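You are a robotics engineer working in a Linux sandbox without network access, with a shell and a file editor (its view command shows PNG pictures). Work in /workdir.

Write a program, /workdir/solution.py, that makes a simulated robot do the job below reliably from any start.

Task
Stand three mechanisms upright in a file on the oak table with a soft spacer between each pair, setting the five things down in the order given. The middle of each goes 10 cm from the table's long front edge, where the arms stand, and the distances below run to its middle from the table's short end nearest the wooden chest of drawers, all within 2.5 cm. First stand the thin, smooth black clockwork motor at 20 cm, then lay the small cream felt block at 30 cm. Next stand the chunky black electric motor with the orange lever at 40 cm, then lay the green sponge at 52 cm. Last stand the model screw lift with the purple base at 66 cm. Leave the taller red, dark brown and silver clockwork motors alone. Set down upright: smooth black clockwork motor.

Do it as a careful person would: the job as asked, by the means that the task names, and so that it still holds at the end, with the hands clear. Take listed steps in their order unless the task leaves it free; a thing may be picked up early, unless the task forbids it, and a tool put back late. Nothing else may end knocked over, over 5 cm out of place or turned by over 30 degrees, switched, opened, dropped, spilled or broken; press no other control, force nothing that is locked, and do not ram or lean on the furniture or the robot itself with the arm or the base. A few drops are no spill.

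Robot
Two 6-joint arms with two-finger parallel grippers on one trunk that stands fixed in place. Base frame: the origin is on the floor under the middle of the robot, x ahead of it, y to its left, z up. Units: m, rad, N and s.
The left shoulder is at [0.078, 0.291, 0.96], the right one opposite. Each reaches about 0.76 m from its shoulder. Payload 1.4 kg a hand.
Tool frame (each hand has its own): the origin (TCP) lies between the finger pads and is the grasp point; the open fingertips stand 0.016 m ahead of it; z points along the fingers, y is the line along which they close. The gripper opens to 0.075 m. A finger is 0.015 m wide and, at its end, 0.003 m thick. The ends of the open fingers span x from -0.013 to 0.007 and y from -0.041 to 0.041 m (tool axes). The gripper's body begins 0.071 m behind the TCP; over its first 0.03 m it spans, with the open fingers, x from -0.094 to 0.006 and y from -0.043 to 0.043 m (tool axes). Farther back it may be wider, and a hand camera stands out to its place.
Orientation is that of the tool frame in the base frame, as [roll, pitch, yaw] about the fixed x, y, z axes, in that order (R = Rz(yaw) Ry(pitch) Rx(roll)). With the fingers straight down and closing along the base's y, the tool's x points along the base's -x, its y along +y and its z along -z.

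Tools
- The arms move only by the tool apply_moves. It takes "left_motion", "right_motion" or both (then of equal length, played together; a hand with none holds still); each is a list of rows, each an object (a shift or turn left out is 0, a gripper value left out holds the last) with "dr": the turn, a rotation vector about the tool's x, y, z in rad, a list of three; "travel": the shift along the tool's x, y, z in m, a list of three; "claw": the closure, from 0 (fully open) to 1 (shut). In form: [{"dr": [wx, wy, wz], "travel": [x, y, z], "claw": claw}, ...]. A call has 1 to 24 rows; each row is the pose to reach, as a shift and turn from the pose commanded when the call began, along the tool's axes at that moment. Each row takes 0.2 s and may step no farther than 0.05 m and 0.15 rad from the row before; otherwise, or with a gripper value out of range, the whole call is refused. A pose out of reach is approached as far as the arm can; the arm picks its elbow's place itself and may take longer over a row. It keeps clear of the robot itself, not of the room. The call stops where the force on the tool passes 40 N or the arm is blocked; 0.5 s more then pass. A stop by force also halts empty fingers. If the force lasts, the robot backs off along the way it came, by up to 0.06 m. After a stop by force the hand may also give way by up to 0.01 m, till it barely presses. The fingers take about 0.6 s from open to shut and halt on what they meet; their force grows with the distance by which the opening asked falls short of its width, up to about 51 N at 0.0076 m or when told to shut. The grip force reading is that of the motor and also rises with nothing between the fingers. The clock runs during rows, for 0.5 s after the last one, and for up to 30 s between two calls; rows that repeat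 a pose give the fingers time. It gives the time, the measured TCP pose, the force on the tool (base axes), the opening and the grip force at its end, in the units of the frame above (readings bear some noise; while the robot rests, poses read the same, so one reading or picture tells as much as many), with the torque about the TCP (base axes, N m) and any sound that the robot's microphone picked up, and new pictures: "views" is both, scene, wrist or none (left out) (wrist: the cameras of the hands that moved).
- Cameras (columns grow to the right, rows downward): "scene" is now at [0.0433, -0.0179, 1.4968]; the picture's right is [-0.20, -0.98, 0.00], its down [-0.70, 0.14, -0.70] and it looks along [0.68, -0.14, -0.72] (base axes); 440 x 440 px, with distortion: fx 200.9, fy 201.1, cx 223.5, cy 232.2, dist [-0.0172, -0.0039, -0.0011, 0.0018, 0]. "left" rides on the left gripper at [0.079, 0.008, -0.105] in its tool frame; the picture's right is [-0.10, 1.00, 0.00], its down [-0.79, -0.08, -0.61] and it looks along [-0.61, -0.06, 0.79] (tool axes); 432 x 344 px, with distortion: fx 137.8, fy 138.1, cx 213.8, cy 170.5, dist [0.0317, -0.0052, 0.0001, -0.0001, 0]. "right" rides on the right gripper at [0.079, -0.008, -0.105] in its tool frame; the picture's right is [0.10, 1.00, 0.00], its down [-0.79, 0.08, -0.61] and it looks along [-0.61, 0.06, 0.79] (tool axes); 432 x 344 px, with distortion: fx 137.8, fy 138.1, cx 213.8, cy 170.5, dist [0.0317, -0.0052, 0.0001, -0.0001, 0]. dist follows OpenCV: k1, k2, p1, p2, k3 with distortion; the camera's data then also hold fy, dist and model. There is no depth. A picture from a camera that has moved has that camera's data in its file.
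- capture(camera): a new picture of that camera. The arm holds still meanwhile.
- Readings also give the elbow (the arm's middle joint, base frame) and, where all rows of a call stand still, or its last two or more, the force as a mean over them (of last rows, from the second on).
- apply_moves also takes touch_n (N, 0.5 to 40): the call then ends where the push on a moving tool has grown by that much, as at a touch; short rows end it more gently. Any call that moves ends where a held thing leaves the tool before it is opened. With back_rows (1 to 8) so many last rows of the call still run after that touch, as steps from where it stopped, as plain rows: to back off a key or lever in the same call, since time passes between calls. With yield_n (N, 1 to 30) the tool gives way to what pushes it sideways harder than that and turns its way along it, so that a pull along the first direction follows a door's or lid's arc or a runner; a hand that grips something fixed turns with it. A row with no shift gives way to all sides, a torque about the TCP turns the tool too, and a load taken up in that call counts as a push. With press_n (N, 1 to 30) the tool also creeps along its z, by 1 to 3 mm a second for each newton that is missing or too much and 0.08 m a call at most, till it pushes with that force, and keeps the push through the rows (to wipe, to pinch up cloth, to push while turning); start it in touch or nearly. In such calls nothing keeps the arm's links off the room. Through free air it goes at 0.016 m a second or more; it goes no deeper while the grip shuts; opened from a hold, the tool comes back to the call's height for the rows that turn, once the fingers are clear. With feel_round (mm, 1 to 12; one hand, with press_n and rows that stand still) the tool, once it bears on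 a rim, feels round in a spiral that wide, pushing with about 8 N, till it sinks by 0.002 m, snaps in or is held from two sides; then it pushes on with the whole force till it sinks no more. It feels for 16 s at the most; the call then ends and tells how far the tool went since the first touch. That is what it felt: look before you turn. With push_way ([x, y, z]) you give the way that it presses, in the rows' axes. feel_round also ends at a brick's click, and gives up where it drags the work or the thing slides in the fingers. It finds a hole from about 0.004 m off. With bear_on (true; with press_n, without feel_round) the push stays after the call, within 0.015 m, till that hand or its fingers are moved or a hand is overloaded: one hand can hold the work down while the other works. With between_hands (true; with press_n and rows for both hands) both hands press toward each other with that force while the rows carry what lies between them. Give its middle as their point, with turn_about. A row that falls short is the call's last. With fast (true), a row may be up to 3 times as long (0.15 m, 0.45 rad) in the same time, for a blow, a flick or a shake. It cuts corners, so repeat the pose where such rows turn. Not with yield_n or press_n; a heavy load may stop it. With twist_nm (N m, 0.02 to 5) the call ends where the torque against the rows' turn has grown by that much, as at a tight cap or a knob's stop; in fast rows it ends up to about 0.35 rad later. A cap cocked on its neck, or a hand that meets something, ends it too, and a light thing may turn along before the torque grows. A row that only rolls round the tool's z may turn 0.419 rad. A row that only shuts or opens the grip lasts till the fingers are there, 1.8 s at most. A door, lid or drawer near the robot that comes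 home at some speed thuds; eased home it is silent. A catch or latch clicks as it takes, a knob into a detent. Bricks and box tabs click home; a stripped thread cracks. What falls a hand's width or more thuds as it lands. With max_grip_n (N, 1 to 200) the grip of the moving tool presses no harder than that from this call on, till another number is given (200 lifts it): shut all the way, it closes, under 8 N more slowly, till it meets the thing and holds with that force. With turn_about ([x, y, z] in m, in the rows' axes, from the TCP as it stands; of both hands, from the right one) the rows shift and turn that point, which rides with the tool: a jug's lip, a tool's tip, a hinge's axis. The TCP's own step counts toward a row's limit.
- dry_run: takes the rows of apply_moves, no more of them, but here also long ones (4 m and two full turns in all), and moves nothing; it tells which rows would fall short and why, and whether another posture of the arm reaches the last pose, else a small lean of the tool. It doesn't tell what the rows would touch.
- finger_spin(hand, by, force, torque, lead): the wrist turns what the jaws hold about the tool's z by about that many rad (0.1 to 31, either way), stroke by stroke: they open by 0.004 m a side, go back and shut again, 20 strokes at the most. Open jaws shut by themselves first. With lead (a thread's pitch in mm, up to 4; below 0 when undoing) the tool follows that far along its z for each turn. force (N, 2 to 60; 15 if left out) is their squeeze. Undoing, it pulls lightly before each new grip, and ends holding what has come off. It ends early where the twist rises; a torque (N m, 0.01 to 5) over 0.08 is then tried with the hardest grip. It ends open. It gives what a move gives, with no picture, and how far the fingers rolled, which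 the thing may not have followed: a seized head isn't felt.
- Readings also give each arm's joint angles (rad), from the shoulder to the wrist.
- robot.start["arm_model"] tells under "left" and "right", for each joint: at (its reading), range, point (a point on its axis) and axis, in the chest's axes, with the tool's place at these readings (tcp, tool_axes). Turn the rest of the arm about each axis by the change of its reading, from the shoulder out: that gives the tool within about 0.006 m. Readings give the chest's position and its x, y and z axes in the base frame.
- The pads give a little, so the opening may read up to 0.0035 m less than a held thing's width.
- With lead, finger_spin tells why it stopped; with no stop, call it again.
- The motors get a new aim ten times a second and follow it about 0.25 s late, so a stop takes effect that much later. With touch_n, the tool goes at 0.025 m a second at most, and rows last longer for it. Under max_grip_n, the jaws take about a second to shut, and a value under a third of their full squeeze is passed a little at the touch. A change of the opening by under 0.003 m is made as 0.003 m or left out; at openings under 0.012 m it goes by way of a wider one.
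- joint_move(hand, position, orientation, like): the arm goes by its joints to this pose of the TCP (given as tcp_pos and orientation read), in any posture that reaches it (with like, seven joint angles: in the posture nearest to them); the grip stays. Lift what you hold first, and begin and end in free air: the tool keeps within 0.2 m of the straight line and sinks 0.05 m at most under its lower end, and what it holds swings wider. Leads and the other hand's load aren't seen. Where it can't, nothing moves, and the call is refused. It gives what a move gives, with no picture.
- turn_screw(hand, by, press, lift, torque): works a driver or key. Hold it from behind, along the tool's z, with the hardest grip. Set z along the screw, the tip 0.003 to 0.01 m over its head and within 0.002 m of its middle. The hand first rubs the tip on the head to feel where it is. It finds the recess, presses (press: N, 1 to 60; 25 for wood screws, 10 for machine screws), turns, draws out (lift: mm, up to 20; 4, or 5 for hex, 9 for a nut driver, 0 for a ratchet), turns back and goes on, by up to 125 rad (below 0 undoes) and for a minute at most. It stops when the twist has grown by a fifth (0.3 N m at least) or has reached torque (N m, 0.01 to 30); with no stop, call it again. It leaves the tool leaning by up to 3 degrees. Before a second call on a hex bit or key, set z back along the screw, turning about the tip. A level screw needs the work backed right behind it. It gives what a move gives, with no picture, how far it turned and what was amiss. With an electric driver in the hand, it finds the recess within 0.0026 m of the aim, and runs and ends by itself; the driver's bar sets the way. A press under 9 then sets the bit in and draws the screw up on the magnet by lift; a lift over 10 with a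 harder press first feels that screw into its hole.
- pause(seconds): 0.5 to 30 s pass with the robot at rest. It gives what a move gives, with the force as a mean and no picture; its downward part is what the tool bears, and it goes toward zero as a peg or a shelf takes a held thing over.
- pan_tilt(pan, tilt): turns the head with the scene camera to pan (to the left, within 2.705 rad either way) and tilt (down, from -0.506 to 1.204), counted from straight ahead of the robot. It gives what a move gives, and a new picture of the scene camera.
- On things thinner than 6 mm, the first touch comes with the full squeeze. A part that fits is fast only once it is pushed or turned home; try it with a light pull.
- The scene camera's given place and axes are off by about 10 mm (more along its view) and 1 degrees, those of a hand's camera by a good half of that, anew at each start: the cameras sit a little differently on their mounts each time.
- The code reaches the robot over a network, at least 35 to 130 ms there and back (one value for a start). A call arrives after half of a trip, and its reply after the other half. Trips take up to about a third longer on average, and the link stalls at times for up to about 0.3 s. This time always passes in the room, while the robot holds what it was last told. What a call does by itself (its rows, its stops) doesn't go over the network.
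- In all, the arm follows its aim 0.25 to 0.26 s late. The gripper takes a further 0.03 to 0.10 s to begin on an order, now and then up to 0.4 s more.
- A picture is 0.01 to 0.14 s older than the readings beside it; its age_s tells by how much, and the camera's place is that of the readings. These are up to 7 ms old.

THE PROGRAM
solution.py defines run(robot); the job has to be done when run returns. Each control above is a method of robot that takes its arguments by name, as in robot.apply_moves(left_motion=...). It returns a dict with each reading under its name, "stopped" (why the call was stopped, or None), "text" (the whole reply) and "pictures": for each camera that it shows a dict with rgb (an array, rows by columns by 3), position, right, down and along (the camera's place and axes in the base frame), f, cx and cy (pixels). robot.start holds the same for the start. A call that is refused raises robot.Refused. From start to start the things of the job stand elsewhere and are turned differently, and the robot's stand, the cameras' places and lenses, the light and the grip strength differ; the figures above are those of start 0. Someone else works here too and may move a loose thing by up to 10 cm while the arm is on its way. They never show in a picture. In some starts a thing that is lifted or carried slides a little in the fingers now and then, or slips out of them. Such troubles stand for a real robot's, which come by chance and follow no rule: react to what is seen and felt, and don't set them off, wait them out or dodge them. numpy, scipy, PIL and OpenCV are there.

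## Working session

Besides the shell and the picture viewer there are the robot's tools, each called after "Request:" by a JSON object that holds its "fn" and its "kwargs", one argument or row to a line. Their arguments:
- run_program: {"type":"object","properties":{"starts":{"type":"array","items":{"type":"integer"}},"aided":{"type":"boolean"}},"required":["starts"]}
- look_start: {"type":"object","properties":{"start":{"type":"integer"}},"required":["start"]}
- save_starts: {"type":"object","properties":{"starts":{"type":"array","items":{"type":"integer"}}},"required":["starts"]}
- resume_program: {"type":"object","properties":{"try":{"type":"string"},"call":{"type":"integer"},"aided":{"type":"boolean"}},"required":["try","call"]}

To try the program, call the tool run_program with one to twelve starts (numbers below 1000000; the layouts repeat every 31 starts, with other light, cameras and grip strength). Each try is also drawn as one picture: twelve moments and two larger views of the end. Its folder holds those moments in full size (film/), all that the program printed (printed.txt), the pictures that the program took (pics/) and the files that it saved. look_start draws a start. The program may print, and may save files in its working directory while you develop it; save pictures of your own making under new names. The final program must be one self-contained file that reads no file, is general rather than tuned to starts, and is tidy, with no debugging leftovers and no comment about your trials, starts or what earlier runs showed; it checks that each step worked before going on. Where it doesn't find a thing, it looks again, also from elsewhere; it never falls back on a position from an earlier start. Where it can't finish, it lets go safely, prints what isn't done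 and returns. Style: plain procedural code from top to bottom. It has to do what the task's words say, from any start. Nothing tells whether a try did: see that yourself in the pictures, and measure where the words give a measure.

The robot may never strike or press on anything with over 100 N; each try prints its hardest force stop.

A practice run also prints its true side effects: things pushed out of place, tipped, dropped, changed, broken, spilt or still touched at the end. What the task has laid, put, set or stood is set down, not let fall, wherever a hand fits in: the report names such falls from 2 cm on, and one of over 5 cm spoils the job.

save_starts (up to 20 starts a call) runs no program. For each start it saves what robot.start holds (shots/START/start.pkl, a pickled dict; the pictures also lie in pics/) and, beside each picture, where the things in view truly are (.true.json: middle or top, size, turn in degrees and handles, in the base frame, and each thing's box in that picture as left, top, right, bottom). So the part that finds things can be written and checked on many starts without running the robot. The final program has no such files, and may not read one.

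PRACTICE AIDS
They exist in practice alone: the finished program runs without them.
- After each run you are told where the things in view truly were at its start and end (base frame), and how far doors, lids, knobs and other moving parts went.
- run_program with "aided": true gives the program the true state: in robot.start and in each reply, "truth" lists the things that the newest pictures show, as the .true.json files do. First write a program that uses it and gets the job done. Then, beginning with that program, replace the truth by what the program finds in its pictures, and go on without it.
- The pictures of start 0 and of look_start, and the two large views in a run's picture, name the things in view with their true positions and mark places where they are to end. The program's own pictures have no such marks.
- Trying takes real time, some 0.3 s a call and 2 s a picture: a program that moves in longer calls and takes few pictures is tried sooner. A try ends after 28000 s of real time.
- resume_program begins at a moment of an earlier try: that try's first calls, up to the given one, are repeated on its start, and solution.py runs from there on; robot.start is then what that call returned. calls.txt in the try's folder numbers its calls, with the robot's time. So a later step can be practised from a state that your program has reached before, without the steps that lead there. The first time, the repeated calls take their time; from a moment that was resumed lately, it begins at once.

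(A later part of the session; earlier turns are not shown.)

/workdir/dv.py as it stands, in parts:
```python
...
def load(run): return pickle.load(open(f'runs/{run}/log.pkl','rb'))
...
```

Request:
{"fn": "run_program", "kwargs": {
  "starts": [2000,2001,2002,2003,2004,2005,2006,2007,2008,2009,2010,2011]
}}

```text
start 2000: the program ran to its end; ended at 299 s after 189 calls; force stops 0; side effects: none; picture: runs/027_start2000/film.png
truly, at the start (base frame, m): smooth black clockwork motor middle [0.508, -0.19, 0.798], turned 0.0 degrees; table front top [0.46, 0.6, 0.76], turned -90.0 degrees; hard felt polishing block middle [0.544, -0.085, 0.771], turned 89.0 degrees; electric motor middle [0.544, 0.13, 0.792], turned 0.0 degrees; sponge middle [0.634, -0.07, 0.776]; model screw lift middle [0.681, 0.295, 0.831], turned -90.0 degrees; electric motor shaft middle [0.516, 0.117, 0.792], turned to 0.0 degrees (shut 0.0, open 360.0); smooth black clockwork motor drive shaft middle [0.527, -0.191, 0.83], turned to 0.0 degrees (shut 0.0, open 360.0); lift screw crank middle [0.718, 0.281, 0.878], turned to -0.0 degrees (shut 0.0, open 2160.0)
truly, at the end (base frame, m): smooth black clockwork motor middle [0.425, -0.202, 0.798], turned 1.0 degrees; table front top [0.46, 0.6, 0.76], turned -90.0 degrees; hard felt polishing block middle [0.431, -0.106, 0.771], turned 92.0 degrees; electric motor middle [0.429, 0.011, 0.792], turned -2.0 degrees; sponge middle [0.438, 0.113, 0.776]; model screw lift middle [0.431, 0.259, 0.831], turned -92.0 degrees
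truly, parts that move: electric motor shaft turns from 0 (shut) to 360 (open) degrees: 0 at the start, 0 to 0 on the way, -0 at the end; smooth black clockwork motor drive shaft turns from 0 (shut) to 360 (open) degrees: 0 at the start, 0 to 0 on the way, -0 at the end; lift screw crank turns from 0 (shut) to 2160 (open) degrees: -0 at the start, -0 to -0 on the way, -0 at the end; lift platform slides from 0 (shut) to 49 (open) mm: -0 at the start, -0 to -0 on the way, -0 at the end; kitchen scale tare button slides from 0 (shut) to 2 (open) mm: -0 at the start, -0 to -0 on the way, -0 at the end; electric motor reversing lever turns from 0 (shut) to 28 (open) degrees: 0 at the start, 0 to 0 on the way, 0 at the end; smooth black motor brake lever turns from 0 (shut) to -22 (open) degrees: 0 at the start, 0 to 0 on the way, 0 at the end; smooth black motor reversing lever turns from 0 (shut) to -20 (open) degrees: 0 at the start, 0 to 0 on the way, 0 at the end
All five things are in their places.

start 2001: the program ran to its end; ended at 306 s after 188 calls; force stops 0; side effects: none; picture: runs/027_start2001/film.png
truly, at the start (base frame, m): smooth black clockwork motor middle [0.465, -0.185, 0.798], turned 0.0 degrees; table front top [0.46, 0.55, 0.76], turned -90.0 degrees; hard felt polishing block middle [0.508, -0.064, 0.771], turned 172.0 degrees; electric motor middle [0.505, 0.086, 0.792], turned 0.0 degrees; sponge middle [0.64, -0.14, 0.776]; model screw lift middle [0.625, 0.212, 0.831], turned -90.0 degrees; lift screw crank middle [0.662, 0.198, 0.878], turned to -0.0 degrees (shut 0.0, open 2160.0); smooth black clockwork motor drive shaft middle [0.484, -0.186, 0.83], turned to 0.0 degrees (shut 0.0, open 360.0); lift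 platform middle [0.638, 0.212, 0.781], slid to -0.0 (shut 0.0, open 0.049)
truly, at the end (base frame, m): smooth black clockwork motor middle [0.43, -0.252, 0.798], turned 0.0 degrees; table front top [0.46, 0.55, 0.76], turned -90.0 degrees; hard felt polishing block middle [0.431, -0.151, 0.771], turned -180.0 degrees; electric motor middle [0.428, -0.046, 0.792], turned 0.0 degrees; sponge middle [0.436, 0.068, 0.776]; model screw lift middle [0.431, 0.21, 0.831], turned -91.0 degrees
truly, parts that move: lift screw crank turns from 0 (shut) to 2160 (open) degrees: -0 at the start, -0 to -0 on the way, 0 at the end; smooth black clockwork motor drive shaft turns from 0 (shut) to 360 (open) degrees: 0 at the start, 0 to 0 on the way, 0 at the end; lift platform slides from 0 (shut) to 49 (open) mm: -0 at the start, -0 to -0 on the way, -0 at the end; kitchen scale tare button slides from 0 (shut) to 2 (open) mm: -0 at the start, -0 to -0 on the way, -0 at the end; electric motor shaft turns from 0 (shut) to 360 (open) degrees: 0 at the start, 0 to 0 on the way, -0 at the end; electric motor reversing lever turns from 0 (shut) to 28 (open) degrees: 0 at the start, 0 to 0 on the way, 0 at the end; smooth black motor brake lever turns from 0 (shut) to -22 (open) degrees: 0 at the start, 0 to 0 on the way, 0 at the end; speed knob turns from 0 (shut) to 270 (open) degrees: 0 at the start, 0 to 0 on the way, 0 at the end
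All five things are in their places.

start 2002: the program ran to its end; ended at 295 s after 191 calls; force stops 0; side effects: none; picture: runs/027_start2002/film.png
truly, at the start (base frame, m): smooth black clockwork motor middle [0.504, -0.162, 0.798], turned 0.0 degrees; table front top [0.46, 0.6, 0.76], turned -90.0 degrees; hard felt polishing block middle [0.491, -0.056, 0.771], turned 107.0 degrees; electric motor middle [0.569, 0.128, 0.792], turned 0.0 degrees; sponge middle [0.619, -0.109, 0.776]; model screw lift middle [0.672, 0.254, 0.831], turned -90.0 degrees; electric motor shaft middle [0.541, 0.115, 0.792], turned to 0.0 degrees (shut 0.0, open 360.0); smooth black clockwork motor drive shaft middle [0.523, -0.163, 0.83], turned to 0.0 degrees (shut 0.0, open 360.0); lift screw crank middle [0.709, 0.24, 0.878], turned to -0.0 degrees (shut 0.0, open 2160.0); lift platform middle [0.685, 0.254, 0.781], slid to -0.0 (shut 0.0, open 0.049)
truly, at the end (base frame, m): smooth black clockwork motor middle [0.43, -0.2, 0.798], turned 0.0 degrees; table front top [0.46, 0.6, 0.76], turned -90.0 degrees; hard felt polishing block middle [0.432, -0.101, 0.771], turned 88.0 degrees; electric motor middle [0.425, 0.007, 0.792], turned 0.0 degrees; sponge middle [0.442, 0.112, 0.776]; model screw lift middle [0.43, 0.26, 0.831], turned -88.0 degrees
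truly, parts that move: electric motor shaft turns from 0 (shut) to 360 (open) degrees: 0 at the start, 0 to 0 on the way, -0 at the end; smooth black clockwork motor drive shaft turns from 0 (shut) to 360 (open) degrees: 0 at the start, 0 to 0 on the way, 0 at the end; lift screw crank turns from 0 (shut) to 2160 (open) degrees: -0 at the start, -0 to 0.2 on the way, 0 at the end; lift platform slides from 0 (shut) to 49 (open) mm: -0 at the start, -0 to -0 on the way, 0 at the end; kitchen scale tare button slides from 0 (shut) to 2 (open) mm: -0 at the start, -0 to -0 on the way, -0 at the end; electric motor reversing lever turns from 0 (shut) to 28 (open) degrees: 0 at the start, 0 to 0 on the way, 0 at the end; speed knob turns from 0 (shut) to 270 (open) degrees: 0 at the start, 0 to 0 on the way, 0 at the end
All five things are in their places.

start 2003: the program ran to its end; ended at 295 s after 194 calls; force stops 0; side effects: none; picture: runs/027_start2003/film.png
truly, at the start (base frame, m): smooth black clockwork motor middle [0.522, -0.159, 0.798], turned 0.0 degrees; table front top [0.46, 0.65, 0.76], turned -90.0 degrees; hard felt polishing block middle [0.456, 0.082, 0.771], turned -44.0 degrees; electric motor middle [0.501, 0.172, 0.792], turned 0.0 degrees; sponge middle [0.586, -0.001, 0.776]; model screw lift middle [0.586, 0.375, 0.831], turned -90.0 degrees; electric motor shaft middle [0.473, 0.159, 0.792], turned to 0.0 degrees (shut 0.0, open 360.0); lift screw crank middle [0.623, 0.361, 0.878], turned to -0.0 degrees (shut 0.0, open 2160.0); lift platform middle [0.599, 0.375, 0.781], slid to -0.0 (shut 0.0, open 0.049); smooth black clockwork motor drive shaft middle [0.541, -0.16, 0.83], turned to 0.0 degrees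 (shut 0.0, open 360.0)
truly, at the end (base frame, m): smooth black clockwork motor middle [0.422, -0.153, 0.798], turned 0.0 degrees; table front top [0.46, 0.65, 0.76], turned -90.0 degrees; hard felt polishing block middle [0.431, -0.049, 0.771], turned -89.0 degrees; electric motor middle [0.425, 0.052, 0.792], turned 0.0 degrees; sponge middle [0.432, 0.169, 0.776]; model screw lift middle [0.432, 0.309, 0.831], turned -91.0 degrees; lift screw crank middle [0.469, 0.294, 0.878], turned to -0.0 degrees (shut 0.0, open 2160.0)
truly, parts that move: electric motor shaft turns from 0 (shut) to 360 (open) degrees: 0 at the start, 0 to 0 on the way, 0 at the end; lift screw crank turns from 0 (shut) to 2160 (open) degrees: -0 at the start, -0 to -0 on the way, -0 at the end; lift platform slides from 0 (shut) to 49 (open) mm: -0 at the start, -0 to -0 on the way, -0 at the end; smooth black clockwork motor drive shaft turns from 0 (shut) to 360 (open) degrees: 0 at the start, 0 to 0 on the way, 0 at the end; kitchen scale tare button slides from 0 (shut) to 2 (open) mm: -0 at the start, -0 to -0 on the way, -0 at the end; electric motor reversing lever turns from 0 (shut) to 28 (open) degrees: 0 at the start, 0 to 0 on the way, 0 at the end; outer terminal nut turns from 0 (shut) to 360 (open) degrees: -0 at the start, -0 to -0 on the way, -0 at the end; power switch slides from 0 (shut) to 12 (open) mm: 0 at the start, 0 to 0 on the way, 0 at the end
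All five things are in their places.

start 2004: the program ran to its end; ended at 293 s after 196 calls; force stops 0; side effects: none; picture: runs/027_start2004/film.png
truly, at the start (base frame, m): smooth black clockwork motor middle [0.538, -0.222, 0.798], turned 0.0 degrees; table front top [0.46, 0.55, 0.76], turned -90.0 degrees; hard felt polishing block middle [0.58, -0.127, 0.771], turned -59.0 degrees; electric motor middle [0.535, -0.022, 0.792], turned 0.0 degrees; sponge middle [0.682, -0.08, 0.776]; model screw lift middle [0.61, 0.292, 0.831], turned -90.0 degrees; lift screw crank middle [0.647, 0.278, 0.878], turned to -0.0 degrees (shut 0.0, open 2160.0); lift platform middle [0.623, 0.292, 0.781], slid to -0.0 (shut 0.0, open 0.049)
truly, at the end (base frame, m): smooth black clockwork motor middle [0.437, -0.247, 0.798], turned 0.0 degrees; table front top [0.46, 0.55, 0.76], turned -90.0 degrees; hard felt polishing block middle [0.437, -0.152, 0.771], turned -90.0 degrees; electric motor middle [0.426, -0.059, 0.792], turned 1.0 degrees; sponge middle [0.433, 0.067, 0.776]; model screw lift middle [0.442, 0.207, 0.831], turned -89.0 degrees
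truly, parts that move: lift screw crank turns from 0 (shut) to 2160 (open) degrees: -0 at the start, -0 to 0.7 on the way, 0.1 at the end; lift platform slides from 0 (shut) to 49 (open) mm: -0 at the start, -0 to -0 on the way, 0 at the end; smooth black clockwork motor drive shaft turns from 0 (shut) to 360 (open) degrees: 0 at the start, 0 to 0 on the way, -0 at the end; electric motor shaft turns from 0 (shut) to 360 (open) degrees: 0 at the start, 0 to 0 on the way, 0 at the end; kitchen scale tare button slides from 0 (shut) to 2 (open) mm: -0 at the start, -0 to -0 on the way, -0 at the end; electric motor reversing lever turns from 0 (shut) to 28 (open) degrees: 0 at the start, 0 to 0 on the way, 0 at the end; speed knob turns from 0 (shut) to 270 (open) degrees: 0 at the start, 0 to 0 on the way, 0 at the end; smooth black motor brake lever turns from 0 (shut) to -22 (open) degrees: 0 at the start, 0 to 0 on the way, 0 at the end
All five things are in their places.

start 2005: the program ran to its end; ended at 293 s after 188 calls; force stops 0; side effects: none; picture: runs/027_start2005/film.png
truly, at the start (base frame, m): smooth black clockwork motor middle [0.498, -0.19, 0.798], turned 0.0 degrees; table front top [0.46, 0.6, 0.76], turned -90.0 degrees; hard felt polishing block middle [0.45, -0.016, 0.771], turned -114.0 degrees; electric motor middle [0.534, 0.147, 0.792], turned 0.0 degrees; sponge middle [0.604, -0.082, 0.776]; model screw lift middle [0.722, 0.257, 0.831], turned -90.0 degrees; electric motor shaft middle [0.506, 0.134, 0.792], turned to 0.0 degrees (shut 0.0, open 360.0); smooth black clockwork motor drive shaft middle [0.517, -0.191, 0.83], turned to 0.0 degrees (shut 0.0, open 360.0)
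truly, at the end (base frame, m): smooth black clockwork motor middle [0.431, -0.201, 0.798], turned 0.0 degrees; table front top [0.46, 0.6, 0.76], turned -90.0 degrees; hard felt polishing block middle [0.433, -0.098, 0.771], turned -179.0 degrees; electric motor middle [0.428, 0.006, 0.792], turned -1.0 degrees; sponge middle [0.441, 0.115, 0.776]; model screw lift middle [0.43, 0.262, 0.831], turned -90.0 degrees
truly, parts that move: electric motor shaft turns from 0 (shut) to 360 (open) degrees: 0 at the start, 0 to 0 on the way, 0 at the end; smooth black clockwork motor drive shaft turns from 0 (shut) to 360 (open) degrees: 0 at the start, 0 to 0 on the way, 0 at the end; lift screw crank turns from 0 (shut) to 2160 (open) degrees: -0 at the start, -0 to 0.1 on the way, 0.1 at the end; lift platform slides from 0 (shut) to 49 (open) mm: -0 at the start, -0 to -0 on the way, 0 at the end; kitchen scale tare button slides from 0 (shut) to 2 (open) mm: -0 at the start, -0 to -0 on the way, -0 at the end; electric motor reversing lever turns from 0 (shut) to 28 (open) degrees: 0 at the start, 0 to 0 on the way, 0 at the end; speed knob turns from 0 (shut) to 270 (open) degrees: 0 at the start, 0 to 0 on the way, 0 at the end; power switch slides from 0 (shut) to 12 (open) mm: 0 at the start, 0 to 0 on the way, 0 at the end
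All five things are in their places.

start 2006: the program ran to its end; ended at 298 s after 192 calls; force stops 0; side effects: none; picture: runs/027_start2006/film.png
truly, at the start (base frame, m): smooth black clockwork motor middle [0.572, -0.186, 0.798], turned 0.0 degrees; table front top [0.51, 0.6, 0.76], turned -90.0 degrees; hard felt polishing block middle [0.623, -0.066, 0.771], turned 46.0 degrees; electric motor middle [0.581, 0.064, 0.792], turned 0.0 degrees; sponge middle [0.687, -0.148, 0.776]; model screw lift middle [0.582, 0.31, 0.831], turned -90.0 degrees; electric motor shaft middle [0.553, 0.051, 0.792], turned to 0.0 degrees (shut 0.0, open 360.0); lift platform middle [0.595, 0.31, 0.781], slid to -0.0 (shut 0.0, open 0.049)
truly, at the end (base frame, m): smooth black clockwork motor middle [0.474, -0.2, 0.798], turned 1.0 degrees; table front top [0.51, 0.6, 0.76], turned -90.0 degrees; hard felt polishing block middle [0.481, -0.101, 0.771], turned 1.0 degrees; electric motor middle [0.479, 0.003, 0.792], turned -1.0 degrees; sponge middle [0.489, 0.118, 0.776]; model screw lift middle [0.481, 0.259, 0.831], turned -89.0 degrees
truly, parts that move: electric motor shaft turns from 0 (shut) to 360 (open) degrees: 0 at the start, 0 to 0 on the way, -0 at the end; lift platform slides from 0 (shut) to 49 (open) mm: -0 at the start, -0 to -0 on the way, -0 at the end; lift screw crank turns from 0 (shut) to 2160 (open) degrees: -0 at the start, -0 to 0.1 on the way, -0 at the end; smooth black clockwork motor drive shaft turns from 0 (shut) to 360 (open) degrees: 0 at the start, 0 to 0 on the way, 0 at the end; kitchen scale tare button slides from 0 (shut) to 2 (open) mm: -0 at the start, -0 to -0 on the way, -0 at the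 end; electric motor reversing lever turns from 0 (shut) to 28 (open) degrees: 0 at the start, 0 to 0 on the way, 0 at the end; power switch slides from 0 (shut) to 12 (open) mm: 0 at the start, 0 to 0 on the way, 0 at the end; speed knob turns from 0 (shut) to 270 (open) degrees: 0 at the start, 0 to 0 on the way, 0 at the end
All five things are in their places.

start 2007: the program ran to its end; ended at 304 s after 191 calls; force stops 0; side effects: none; picture: runs/027_start2007/film.png
truly, at the start (base frame, m): smooth black clockwork motor middle [0.472, -0.106, 0.798], turned 0.0 degrees; table front top [0.41, 0.65, 0.76], turned -90.0 degrees; hard felt polishing block middle [0.457, -0.04, 0.771], turned 61.0 degrees; electric motor middle [0.457, 0.148, 0.792], turned 0.0 degrees; sponge middle [0.554, -0.021, 0.776]; model screw lift middle [0.583, 0.3, 0.831], turned -90.0 degrees; knurled brush cap middle [0.429, 0.136, 0.814], turned 0.0 degrees; electric motor shaft middle [0.429, 0.135, 0.792], turned to 0.0 degrees (shut 0.0, open 360.0); smooth black clockwork motor drive shaft middle [0.491, -0.107, 0.83], turned to 0.0 degrees (shut 0.0, open 360.0); lift screw crank middle [0.62, 0.286, 0.878], turned to -0.0 degrees (shut 0.0, open 2160.0); lift platform middle [0.596, 0.3, 0.781], slid to -0.0 (shut 0.0, open 0.049)
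truly, at the end (base frame, m): smooth black clockwork motor middle [0.378, -0.152, 0.798], turned 0.0 degrees; table front top [0.41, 0.65, 0.76], turned -90.0 degrees; hard felt polishing block middle [0.381, -0.05, 0.771], turned 90.0 degrees; electric motor middle [0.376, 0.054, 0.792], turned 0.0 degrees; sponge middle [0.383, 0.169, 0.776]; model screw lift middle [0.382, 0.31, 0.831], turned -92.0 degrees; lift screw crank middle [0.419, 0.295, 0.878], turned to -0.0 degrees (shut 0.0, open 2160.0); lift platform middle [0.395, 0.309, 0.781], slid to -0.0 (shut 0.0, open 0.049)
truly, parts that move: electric motor shaft turns from 0 (shut) to 360 (open) degrees: 0 at the start, 0 to 0 on the way, -0 at the end; smooth black clockwork motor drive shaft turns from 0 (shut) to 360 (open) degrees: 0 at the start, 0 to 0 on the way, 0 at the end; lift screw crank turns from 0 (shut) to 2160 (open) degrees: -0 at the start, -0 to -0 on the way, -0 at the end; lift platform slides from 0 (shut) to 49 (open) mm: -0 at the start, -0 to -0 on the way, -0 at the end; kitchen scale tare button slides from 0 (shut) to 2 (open) mm: -0 at the start, -0 to -0 on the way, -0 at the end; electric motor reversing lever turns from 0 (shut) to 28 (open) degrees: 0 at the start, 0 to 0 on the way, 0 at the end; smooth black motor brake lever turns from 0 (shut) to -22 (open) degrees: 0 at the start, 0 to 0 on the way, 0 at the end; speed knob turns from 0 (shut) to 270 (open) degrees: 0 at the start, 0 to 0 on the way, 0 at the end
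All five things are in their places.

start 2008: the program ran to its end; ended at 291 s after 190 calls; force stops 0; side effects: none; picture: runs/027_start2008/film.png
truly, at the start (base frame, m): smooth black clockwork motor middle [0.485, -0.172, 0.798], turned 0.0 degrees; table front top [0.46, 0.55, 0.76], turned -90.0 degrees; hard felt polishing block middle [0.476, -0.099, 0.771], turned 49.0 degrees; electric motor middle [0.52, 0.075, 0.792], turned 0.0 degrees; sponge middle [0.587, -0.062, 0.776]; model screw lift middle [0.575, 0.194, 0.831], turned -90.0 degrees; electric motor shaft middle [0.492, 0.062, 0.792], turned to 0.0 degrees (shut 0.0, open 360.0); smooth black clockwork motor drive shaft middle [0.504, -0.172, 0.83], turned to 0.0 degrees (shut 0.0, open 360.0); lift screw crank middle [0.612, 0.18, 0.878], turned to -0.0 degrees (shut 0.0, open 2160.0); lift platform middle [0.588, 0.194, 0.781], slid to -0.0 (shut 0.0, open 0.049)
truly, at the end (base frame, m): smooth black clockwork motor middle [0.434, -0.25, 0.798], turned 1.0 degrees; table front top [0.46, 0.55, 0.76], turned -90.0 degrees; hard felt polishing block middle [0.431, -0.15, 0.771], turned 0.0 degrees; electric motor middle [0.431, -0.047, 0.792], turned 0.0 degrees; sponge middle [0.435, 0.067, 0.776]; model screw lift middle [0.432, 0.208, 0.831], turned -91.0 degrees
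truly, parts that move: electric motor shaft turns from 0 (shut) to 360 (open) degrees: 0 at the start, 0 to 0 on the way, 0 at the end; smooth black clockwork motor drive shaft turns from 0 (shut) to 360 (open) degrees: 0 at the start, 0 to 0 on the way, 0 at the end; lift screw crank turns from 0 (shut) to 2160 (open) degrees: -0 at the start, -0 to 0.1 on the way, -0 at the end; lift platform slides from 0 (shut) to 49 (open) mm: -0 at the start, -0 to -0 on the way, -0 at the end; kitchen scale tare button slides from 0 (shut) to 2 (open) mm: -0 at the start, -0 to -0 on the way, -0 at the end; electric motor reversing lever turns from 0 (shut) to 28 (open) degrees: 0 at the start, 0 to 0 on the way, 0 at the end; power switch slides from 0 (shut) to 12 (open) mm: 0 at the start, 0 to 0 on the way, 0 at the end; outer terminal nut neck slides from 0 (shut) to 1 (open) mm: 0 at the start, 0 to 0 on the way, 0 at the end
All five things are in their places.

start 2009: the program ran to its end; ended at 281 s after 176 calls; force stops 0; side effects: none; picture: runs/027_start2009/film.png
truly, at the start (base frame, m): smooth black clockwork motor middle [0.476, -0.172, 0.798], turned 0.0 degrees; table front top [0.41, 0.6, 0.76], turned -90.0 degrees; hard felt polishing block middle [0.486, -0.056, 0.771], turned 35.0 degrees; electric motor middle [0.478, 0.145, 0.792], turned 0.0 degrees; sponge middle [0.585, -0.091, 0.776]; model screw lift middle [0.534, 0.4, 0.831], turned -90.0 degrees; electric motor shaft middle [0.45, 0.132, 0.792], turned to 0.0 degrees (shut 0.0, open 360.0); lift screw crank middle [0.571, 0.386, 0.878], turned to -0.0 degrees (shut 0.0, open 2160.0); smooth black clockwork motor drive shaft middle [0.495, -0.173, 0.83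], turned to 0.0 degrees (shut 0.0, open 360.0); lift platform middle [0.547, 0.4, 0.781], slid to -0.0 (shut 0.0, open 0.049)
truly, at the end (base frame, m): smooth black clockwork motor middle [0.376, -0.201, 0.798], turned 1.0 degrees; table front top [0.41, 0.6, 0.76], turned -90.0 degrees; hard felt polishing block middle [0.383, -0.103, 0.771], turned 1.0 degrees; electric motor middle [0.377, 0.005, 0.792], turned -1.0 degrees; sponge middle [0.383, 0.116, 0.776]; model screw lift middle [0.381, 0.258, 0.831], turned -88.0 degrees; lift screw crank middle [0.418, 0.245, 0.878], turned to 0.1 degrees (shut 0.0, open 2160.0)
truly, parts that move: electric motor shaft turns from 0 (shut) to 360 (open) degrees: 0 at the start, 0 to 0 on the way, -0 at the end; lift screw crank turns from 0 (shut) to 2160 (open) degrees: -0 at the start, -0 to 0.2 on the way, 0.1 at the end; smooth black clockwork motor drive shaft turns from 0 (shut) to 360 (open) degrees: 0 at the start, 0 to 0 on the way, 0 at the end; lift platform slides from 0 (shut) to 49 (open) mm: -0 at the start, -0 to -0 on the way, 0 at the end; kitchen scale tare button slides from 0 (shut) to 2 (open) mm: -0 at the start, -0 to -0 on the way, -0 at the end; electric motor reversing lever turns from 0 (shut) to 28 (open) degrees: 0 at the start, 0 to 0 on the way, 0 at the end; speed knob turns from 0 (shut) to 270 (open) degrees: 0 at the start, 0 to 0 on the way, 0 at the end; nickel motor brake lever turns from 0 (shut) to 20 (open) degrees: -0 at the start, -0 to -0 on the way, -0 at the end
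All five things are in their places.

start 2010: the program ran to its end; ended at 322 s after 201 calls; force stops 0; side effects: none; picture: runs/027_start2010/film.png
truly, at the start (base frame, m): smooth black clockwork motor middle [0.49, -0.153, 0.798], turned 0.0 degrees; table front top [0.46, 0.6, 0.76], turned -90.0 degrees; hard felt polishing block middle [0.468, 0.002, 0.771], turned 178.0 degrees; electric motor middle [0.543, 0.134, 0.792], turned 0.0 degrees; sponge middle [0.62, -0.081, 0.776]; model screw lift middle [0.687, 0.316, 0.831], turned -90.0 degrees; electric motor shaft middle [0.515, 0.121, 0.792], turned to 0.0 degrees (shut 0.0, open 360.0); smooth black clockwork motor drive shaft middle [0.509, -0.154, 0.83], turned to 0.0 degrees (shut 0.0, open 360.0)
truly, at the end (base frame, m): smooth black clockwork motor middle [0.429, -0.201, 0.798], turned 0.0 degrees; table front top [0.46, 0.6, 0.76], turned -90.0 degrees; hard felt polishing block middle [0.434, -0.097, 0.771], turned 180.0 degrees; electric motor middle [0.428, 0.009, 0.792], turned -1.0 degrees; sponge middle [0.425, 0.118, 0.776]; model screw lift middle [0.429, 0.262, 0.831], turned -93.0 degrees
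truly, parts that move: electric motor shaft turns from 0 (shut) to 360 (open) degrees: 0 at the start, 0 to 0 on the way, 0 at the end; smooth black clockwork motor drive shaft turns from 0 (shut) to 360 (open) degrees: 0 at the start, 0 to 0 on the way, 0 at the end; lift screw crank turns from 0 (shut) to 2160 (open) degrees: -0 at the start, -0 to -0 on the way, -0 at the end; lift platform slides from 0 (shut) to 49 (open) mm: -0 at the start, -0 to -0 on the way, -0 at the end; kitchen scale tare button slides from 0 (shut) to 2 (open) mm: -0 at the start, -0 to -0 on the way, -0 at the end; electric motor reversing lever turns from 0 (shut) to 28 (open) degrees: 0 at the start, 0 to 0 on the way, 0 at the end; speed knob turns from 0 (shut) to 270 (open) degrees: 0 at the start, 0 to 0 on the way, 0 at the end; nickel motor reversing lever turns from 0 (shut) to 24 (open) degrees: -0 at the start, -0 to -0 on the way, -0 at the end
All five things are in their places.

start 2011: the program ran to its end; ended at 285 s after 185 calls; force stops 0; side effects: none; picture: runs/027_start2011/film.png
truly, at the start (base frame, m): smooth black clockwork motor middle [0.483, -0.162, 0.798], turned 0.0 degrees; table front top [0.41, 0.6, 0.76], turned -90.0 degrees; hard felt polishing block middle [0.511, -0.018, 0.771], turned -100.0 degrees; electric motor middle [0.499, 0.096, 0.792], turned 0.0 degrees; sponge middle [0.607, -0.064, 0.776]; model screw lift middle [0.527, 0.229, 0.831], turned -90.0 degrees; electric motor shaft middle [0.471, 0.083, 0.792], turned to 0.0 degrees (shut 0.0, open 360.0); lift screw crank middle [0.564, 0.215, 0.878], turned to -0.0 degrees (shut 0.0, open 2160.0); lift platform middle [0.54, 0.229, 0.781], slid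 to -0.0 (shut 0.0, open 0.049); smooth black clockwork motor drive shaft middle [0.502, -0.162, 0.83], turned to 0.0 degrees (shut 0.0, open 360.0)
truly, at the end (base frame, m): smooth black clockwork motor middle [0.39, -0.197, 0.798], turned -1.0 degrees; table front top [0.41, 0.6, 0.76], turned -90.0 degrees; hard felt polishing block middle [0.385, -0.1, 0.771], turned -89.0 degrees; electric motor middle [0.374, 0.005, 0.792], turned 0.0 degrees; sponge middle [0.379, 0.123, 0.776]; model screw lift middle [0.382, 0.259, 0.831], turned -89.0 degrees
truly, parts that move: electric motor shaft turns from 0 (shut) to 360 (open) degrees: 0 at the start, 0 to 0 on the way, -0 at the end; lift screw crank turns from 0 (shut) to 2160 (open) degrees: -0 at the start, -0 to -0 on the way, -0 at the end; lift platform slides from 0 (shut) to 49 (open) mm: -0 at the start, -0 to -0 on the way, -0 at the end; smooth black clockwork motor drive shaft turns from 0 (shut) to 360 (open) degrees: 0 at the start, 0 to 0 on the way, 0 at the end; kitchen scale tare button slides from 0 (shut) to 2 (open) mm: -0 at the start, -0 to -0 on the way, -0 at the end; electric motor reversing lever turns from 0 (shut) to 28 (open) degrees: 0 at the start, 0 to 0 on the way, 0 at the end; smooth black motor reversing lever turns from 0 (shut) to -20 (open) degrees: 0 at the start, 0 to 0 on the way, 0 at the end
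All five things are in their places.
```

```bash
cd /workdir && ls runs/027_start2010 runs/027_start2010/film && head -c 1500 runs/027_start2010/calls.txt && python - <<'E'
import numpy as np
D={2000:((.46,.6),[(.425,-.202),(.431,-.106),(.429,.011),(.438,.113),(.431,.259)]),
2001:((.46,.55),[(.43,-.252),(.431,-.151),(.428,-.046),(.436,.068),(.431,.21)]),
2002:((.46,.6),[(.43,-.2),(.432,-.101),(.425,.007),(.442,.112),(.43,.26)]),
2003:((.46,.65),[(.422,-.153),(.431,-.049),(.425,.052),(.432,.169),(.432,.309)]),
2004:((.46,.55),[(.437,-.247),(.437,-.152),(.426,-.059),(.433,.067),(.442,.207)]),
2005:((.46,.6),[(.431,-.201),(.433,-.098),(.428,.006),(.441,.115),(.43,.262)]),
2006:((.51,.6),[(.474,-.2),(.481,-.101),(.479,.003),(.489,.118),(.481,.259)]),
2007:((.41,.65),[(.378,-.152),(.381,-.05),(.376,.054),(.383,.169),(.382,.31)]),
2008:((.46,.55),[(.434,-.25),(.431,-.15),(.431,-.047),(.435,.067),(.432,.208)]),
2009:((.41,.6),[(.376,-.201),(.383,-.103),(.377,.005),(.383,.116),(.381,.258)]),
2010:((.46,.6),[(.429,-.201),(.434,-.097),(.428,.009),(.425,.118),(.429,.262)]),
2011:((.41,.6),[(.39,-.197),(.385,-.1),(.374,.005),(.379,.123),(.382,.259)])}
for s,((x,y),P) in D.items():
    G=np.array([(x-.03,y-1+d) for d in (.2,.3,.4,.52,.66)])
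    print(s,np.round(1000*np.linalg.norm(np.array(P)-G,axis=1)).astype(int))
E
```

```text
runs/027_start2010:
calls.txt
film
film.png
pics
printed.txt
solution.py

runs/027_start2010/film:
00_0s.png
01_9s.png
02_29s.png
03_52s.png
04_74s.png
05_95s.png
06_127s.png
07_162s.png
08_195s.png
09_240s.png
10_284s.png
11_322s.png
1 1.0 s apply_moves
2 2.9 s joint_move
3 3.9 s apply_moves
4 5.2 s joint_move
5 6.4 s pan_tilt
6 7.7 s pan_tilt
7 9.3 s pan_tilt
8 11.4 s joint_move
9 12.2 s apply_moves
10 14.3 s joint_move
11 16.1 s joint_move
12 17.0 s apply_moves
13 19.0 s joint_move
14 20.3 s pan_tilt
15 23.8 s pan_tilt
16 26.2 s joint_move
17 27.6 s apply_moves
18 28.8 s apply_moves
19 30.8 s apply_moves
20 31.8 s apply_moves
21 32.6 s apply_moves
22 34.9 s apply_moves
23 36.0 s apply_moves
24 36.8 s apply_moves
25 37.9 s apply_moves
26 38.9 s apply_moves
27 39.9 s apply_moves
28 41.1 s apply_moves
29 43.8 s apply_moves
30 44.8 s apply_moves
31 46.2 s apply_moves
32 47.7 s apply_moves
33 48.9 s apply_moves
34 50.3 s apply_moves
35 51.6 s apply_moves
36 52.8 s apply_moves
37 55.8 s apply_moves
38 56.8 s apply_moves
39 58.0 s apply_moves
40 59.0 s apply_moves
41 61.1 s apply_moves
42 62.5 s apply_moves
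43 63.5 s apply_moves
44 65.0 s apply_moves
45 69.0 s apply_moves
46 70.0 s apply_moves
47 71.4 s apply_moves
48 72.7 s apply_moves
49 74.1 s apply_moves
50 76.0 s joint_move
51 77.3 s pan_tilt
52 82.1 s joint_move
53 83.3 s apply_moves
54 85.1 s apply_moves
55 87.1 s apply_moves
56 88.1 s apply_moves
57 89.0 s apply_moves
58 90.5 s apply_moves
59 91.6 s apply_moves
60 92.4 s apply_moves
61 93.5 s apply_moves
62 95.1 s apply_moves
63 96.2 s apply_moves
64 98.5 s apply_moves
65 99.8 s apply_moves
66 101.0 s apply_moves
67 102.2 s apply_moves
68 106.2 s apply_moves
69 107.2 s apply_moves
70 108.5 s apply_move2000 [ 5  6 11 11  1]
2001 [2 1 4 6 1]
2002 [ 0  2  9 14  0]
2003 [9 1 5 2 2]
2004 [ 8  7 10  4 12]
2005 [ 1  4  6 12  2]
2006 [6 1 3 9 1]
2007 [3 1 6 3 2]
2008 [4 1 3 6 3]
2009 [4 4 6 5 2]
2010 [1 5 9 5 2]
2011 [10  5  8  3  2]
```

View /workdir/runs/027_start2010/film.png

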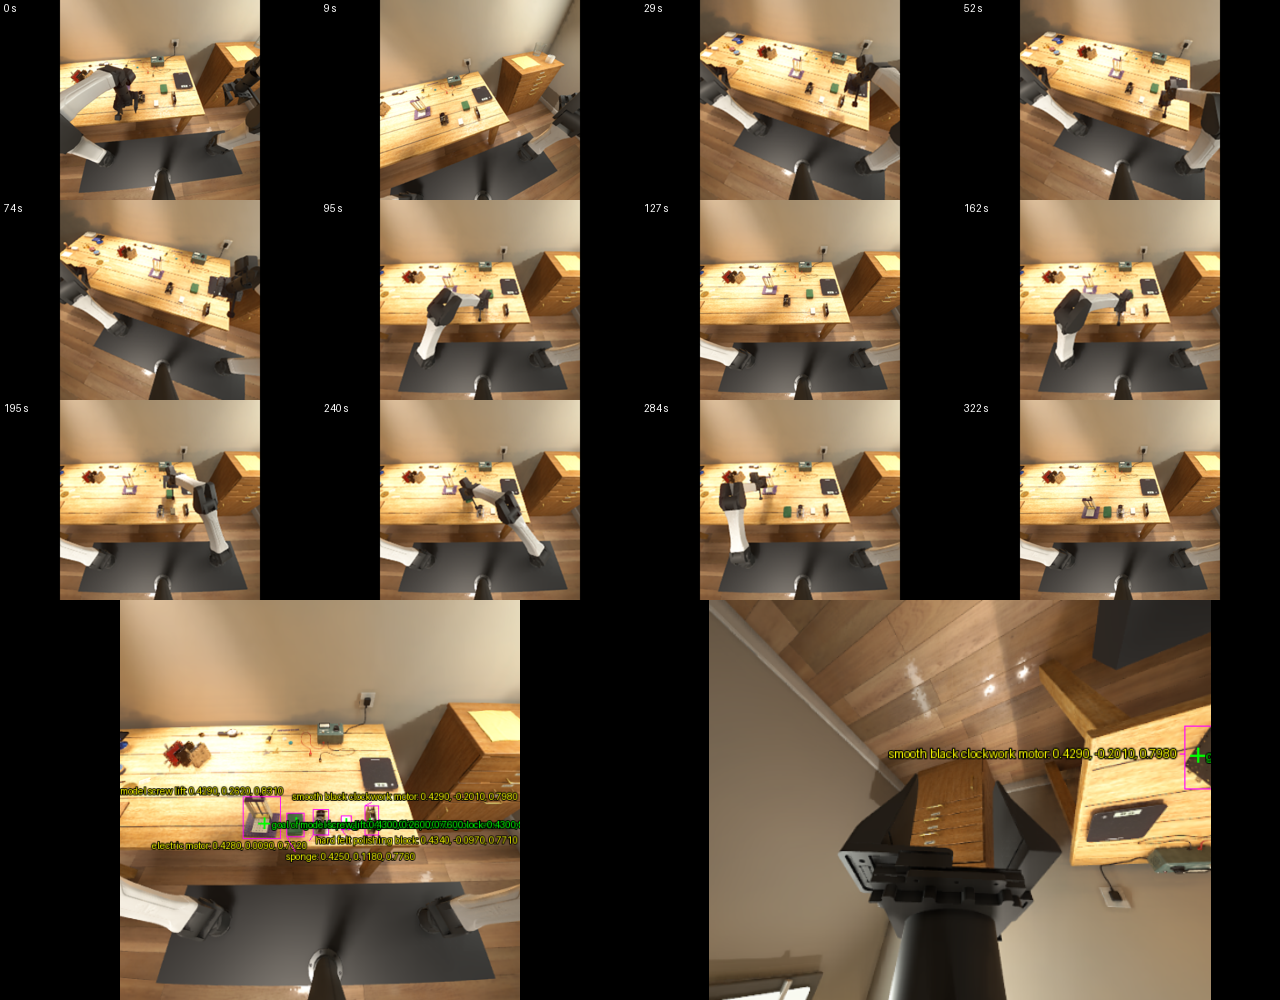

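```bash
cd /workdir && for s in runs/027_*; do echo -n "$s: "; awk '{print $4}' $s/calls.txt | sed 's/apply_moves/a/;s/joint_move/J/;s/pan_tilt/P/' | uniq -c | awk '{printf "%s%s ",$2,($1>1?$1:"")}' | cut -d' ' -f11-; echo; done | grep -v '^$'; cmp solution.py runs/027_start2010/solution.py && echo same
```

```text
runs/027_start2000: P J a29 J P J a28 J P J a32 J P J a38 J P J a33 J P 
runs/027_start2001: P J a33 J P J a32 J P J a28 J P J a38 J P J a28 J P 
runs/027_start2002: P J a32 J P J a31 J P J a30 J P J a38 J P J a31 J P 
runs/027_start2003: P J a33 J P2 J a33 J P J a33 J P J a32 J P J a33 J P 
runs/027_start2004: P J a35 J P J a28 J P J a33 J P J a40 J P J a31 J P 
runs/027_start2005: P J a32 J P J a28 J P J a31 J P J a36 J P J a32 J P 
runs/027_start2006: P J a33 J P J a32 J P J a34 J P J a34 J P J a30 J P 
runs/027_start2007: P J a33 J P J a34 J P J a29 J P J a36 J P J a30 J P 
runs/027_start2008: P2 J a29 J P J a33 J P J a33 J P J a36 J P J a29 J P 
runs/027_start2009: P J a29 J P J a27 J P J a29 J P J a33 J P J a29 J P 
runs/027_start2010: P2 J a33 J P J a29 J P J a34 J P J a8 J P J a35 J P J a29 J P 
runs/027_start2011: P J a34 J P J a28 J P J a29 J P J a36 J P J a29 J P 
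same
```

```bash
cd /workdir && python - <<'E'
from PIL import Image
import glob
ims=[]
for d in sorted(glob.glob('runs/027_*')):
    f=sorted(glob.glob(d+'/film/*.png'))[-1]
    im=Image.open(f).convert('RGB'); w,h=im.size
    ims.append(im.crop((int(w*.2),int(h*.3),int(w*.85),int(h*.68))).resize((480,280),Image.LANCZOS))
M=Image.new('RGB',(1440,1120))
for i,im in enumerate(ims): M.paste(im,(i%3*480,i//3*280))
M.save('v/final_ends.png')
E
```

```text
(no output)
```

View /workdir/v/final_ends.png

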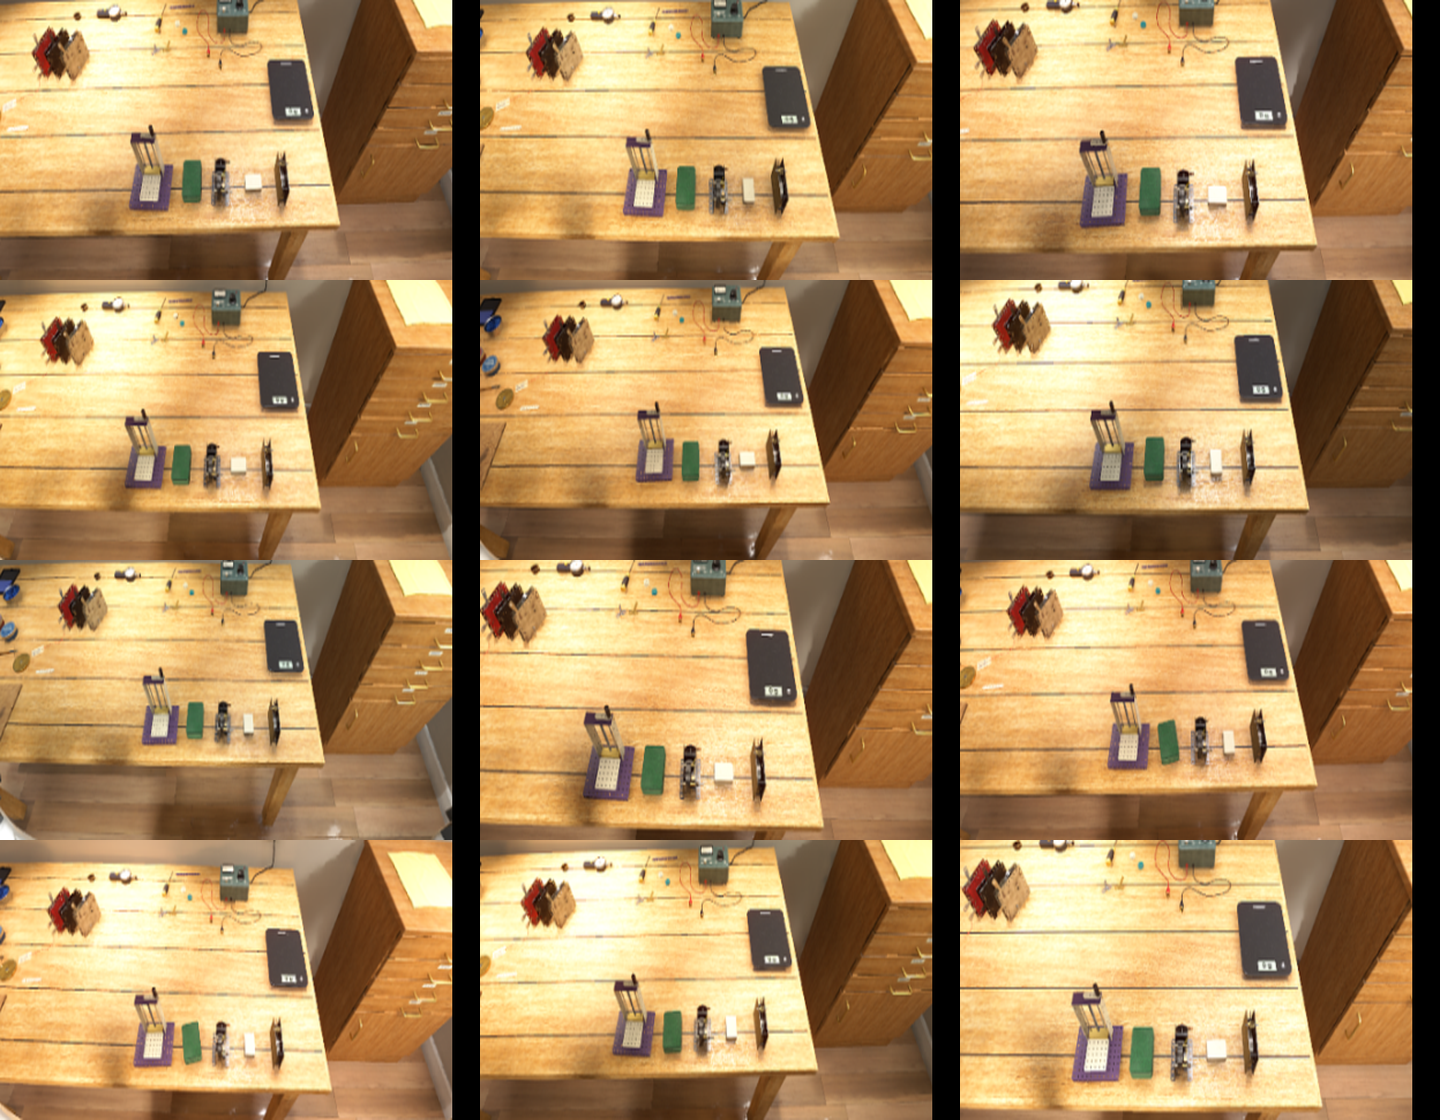

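```bash
cd /workdir && ls runs/027_start2010/pics | grep png | tr '\n' ' '; grep -n -E "pan_tilt|joint_move" runs/027_start2010/calls.txt | cut -d: -f2 | sed -n 14,40p | tr '\n' ';'
```

```text
000_left.png 000_right.png 000_scene.png 006_scene.png 007_scene.png 008_scene.png 010_left.png 014_right.png 016_scene.png 017_scene.png 024_right.png 028_right.png 062_scene.png 069_left.png 073_left.png 101_scene.png 109_left.png 114_left.png 144_scene.png 151_right.png 156_scene.png 163_right.png 166_right.png 191_right.png 199_scene.png 203_left.png 206_left.png 234_scene.png 51 77.3 s pan_tilt;52 82.1 s joint_move;82 125.7 s joint_move;83 126.8 s pan_tilt;84 130.9 s joint_move;119 182.6 s joint_move;120 183.7 s pan_tilt;121 189.3 s joint_move;130 203.3 s joint_move;131 204.4 s pan_tilt;132 210.0 s joint_move;168 267.8 s joint_move;169 268.9 s pan_tilt;170 272.6 s joint_move;200 320.8 s joint_move;201 321.9 s pan_tilt;
```

```bash
cd /workdir && python - <<'E'
from PIL import Image
d='runs/027_start2010/pics/'
a=[Image.open(d+f).convert('RGB') for f in ('144_scene.png','156_scene.png')]
a=[im.crop((150,140,350,280)).resize((600,420),Image.LANCZOS) for im in a]
b=[Image.open(d+f).convert('RGB').resize((528,420)) for f in ('151_right.png','163_right.png')]
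M=Image.new('RGB',(1200,840))
M.paste(a[0],(0,0));M.paste(a[1],(600,0));M.paste(b[0],(0,420));M.paste(b[1],(600,420))
M.save('v/s2010.png')
E
```

```text
(no output)
```

View /workdir/v/s2010.png

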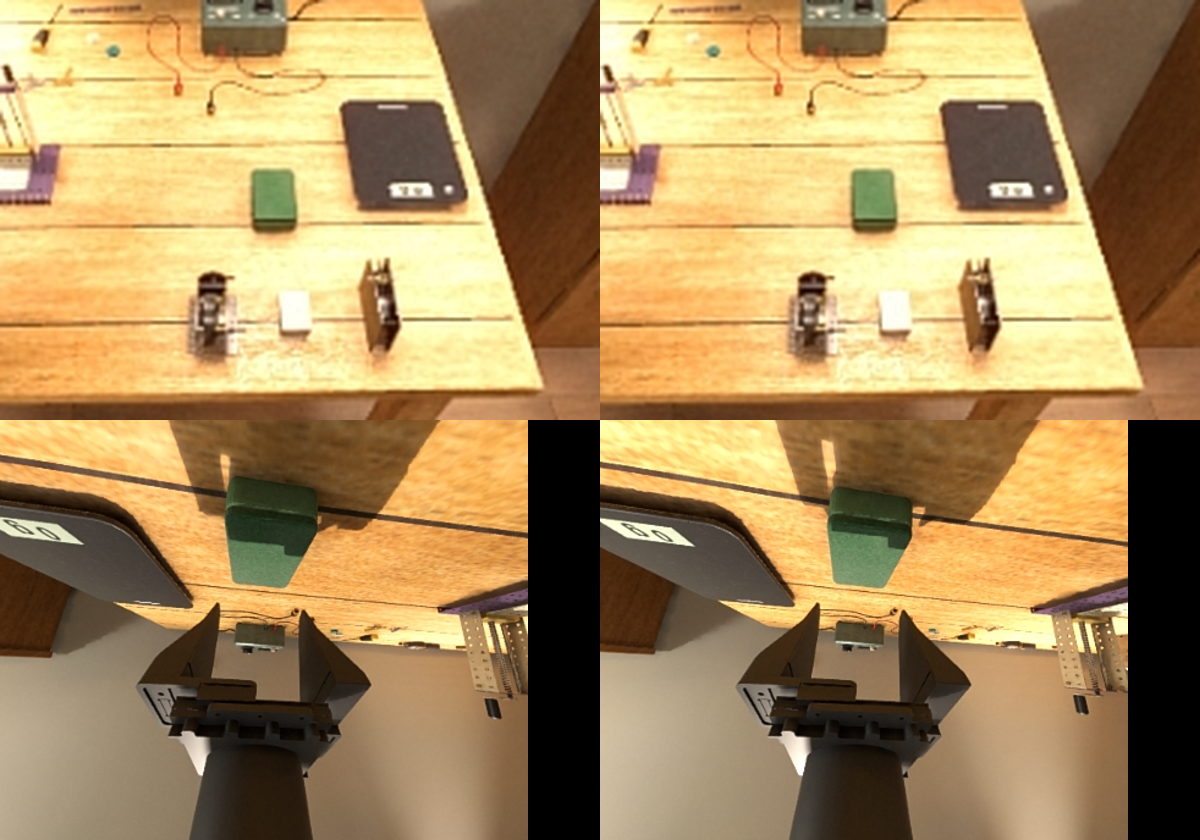

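```bash
cd /workdir && python - <<'E'
from PIL import Image
import numpy as np, json
d='runs/027_start2010/pics/'
for f in ('151_right','163_right'):
    j=json.load(open(d+f+'.json')); print(f,{k:(np.round(v,4).tolist() if isinstance(v,list) else v) for k,v in j.items() if k in('position','along','right','age_s')})
for f in ('016_scene','062_scene','101_scene','144_scene','156_scene'):
    a=np.asarray(Image.open(d+f+'.png').convert('RGB')).astype(float)
    m=(a[...,1]>1.15*a[...,0])&(a[...,1]>1.15*a[...,2]); m[:185]=0; m[240:]=0
    v,u=np.nonzero(m); print(f,len(u),u.mean().round(2),v.mean().round(2))
A,B=(np.asarray(Image.open(d+f+'.png').convert('L')) for f in ('151_right','163_right'))
Image.fromarray(np.dstack([A,B,B])).resize((1080,860),Image.LANCZOS).save('v/s2010.png')
E
```

```text
151_right {'position': [0.5072, -0.0992, 0.8769], 'right': [-0.1373, 0.9869, -0.0849], 'along': [0.9595, 0.1112, -0.259], 'age_s': 0.037}
163_right {'position': [0.4963, -0.0994, 0.8807], 'right': [-0.1396, 0.9859, -0.0926], 'along': [0.9604, 0.112, -0.2549], 'age_s': 0.035}
016_scene 183 240.73 205.04
062_scene 173 240.68 205.01
101_scene 178 240.7 204.83
144_scene 176 240.67 204.91
156_scene 175 240.69 204.99
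```

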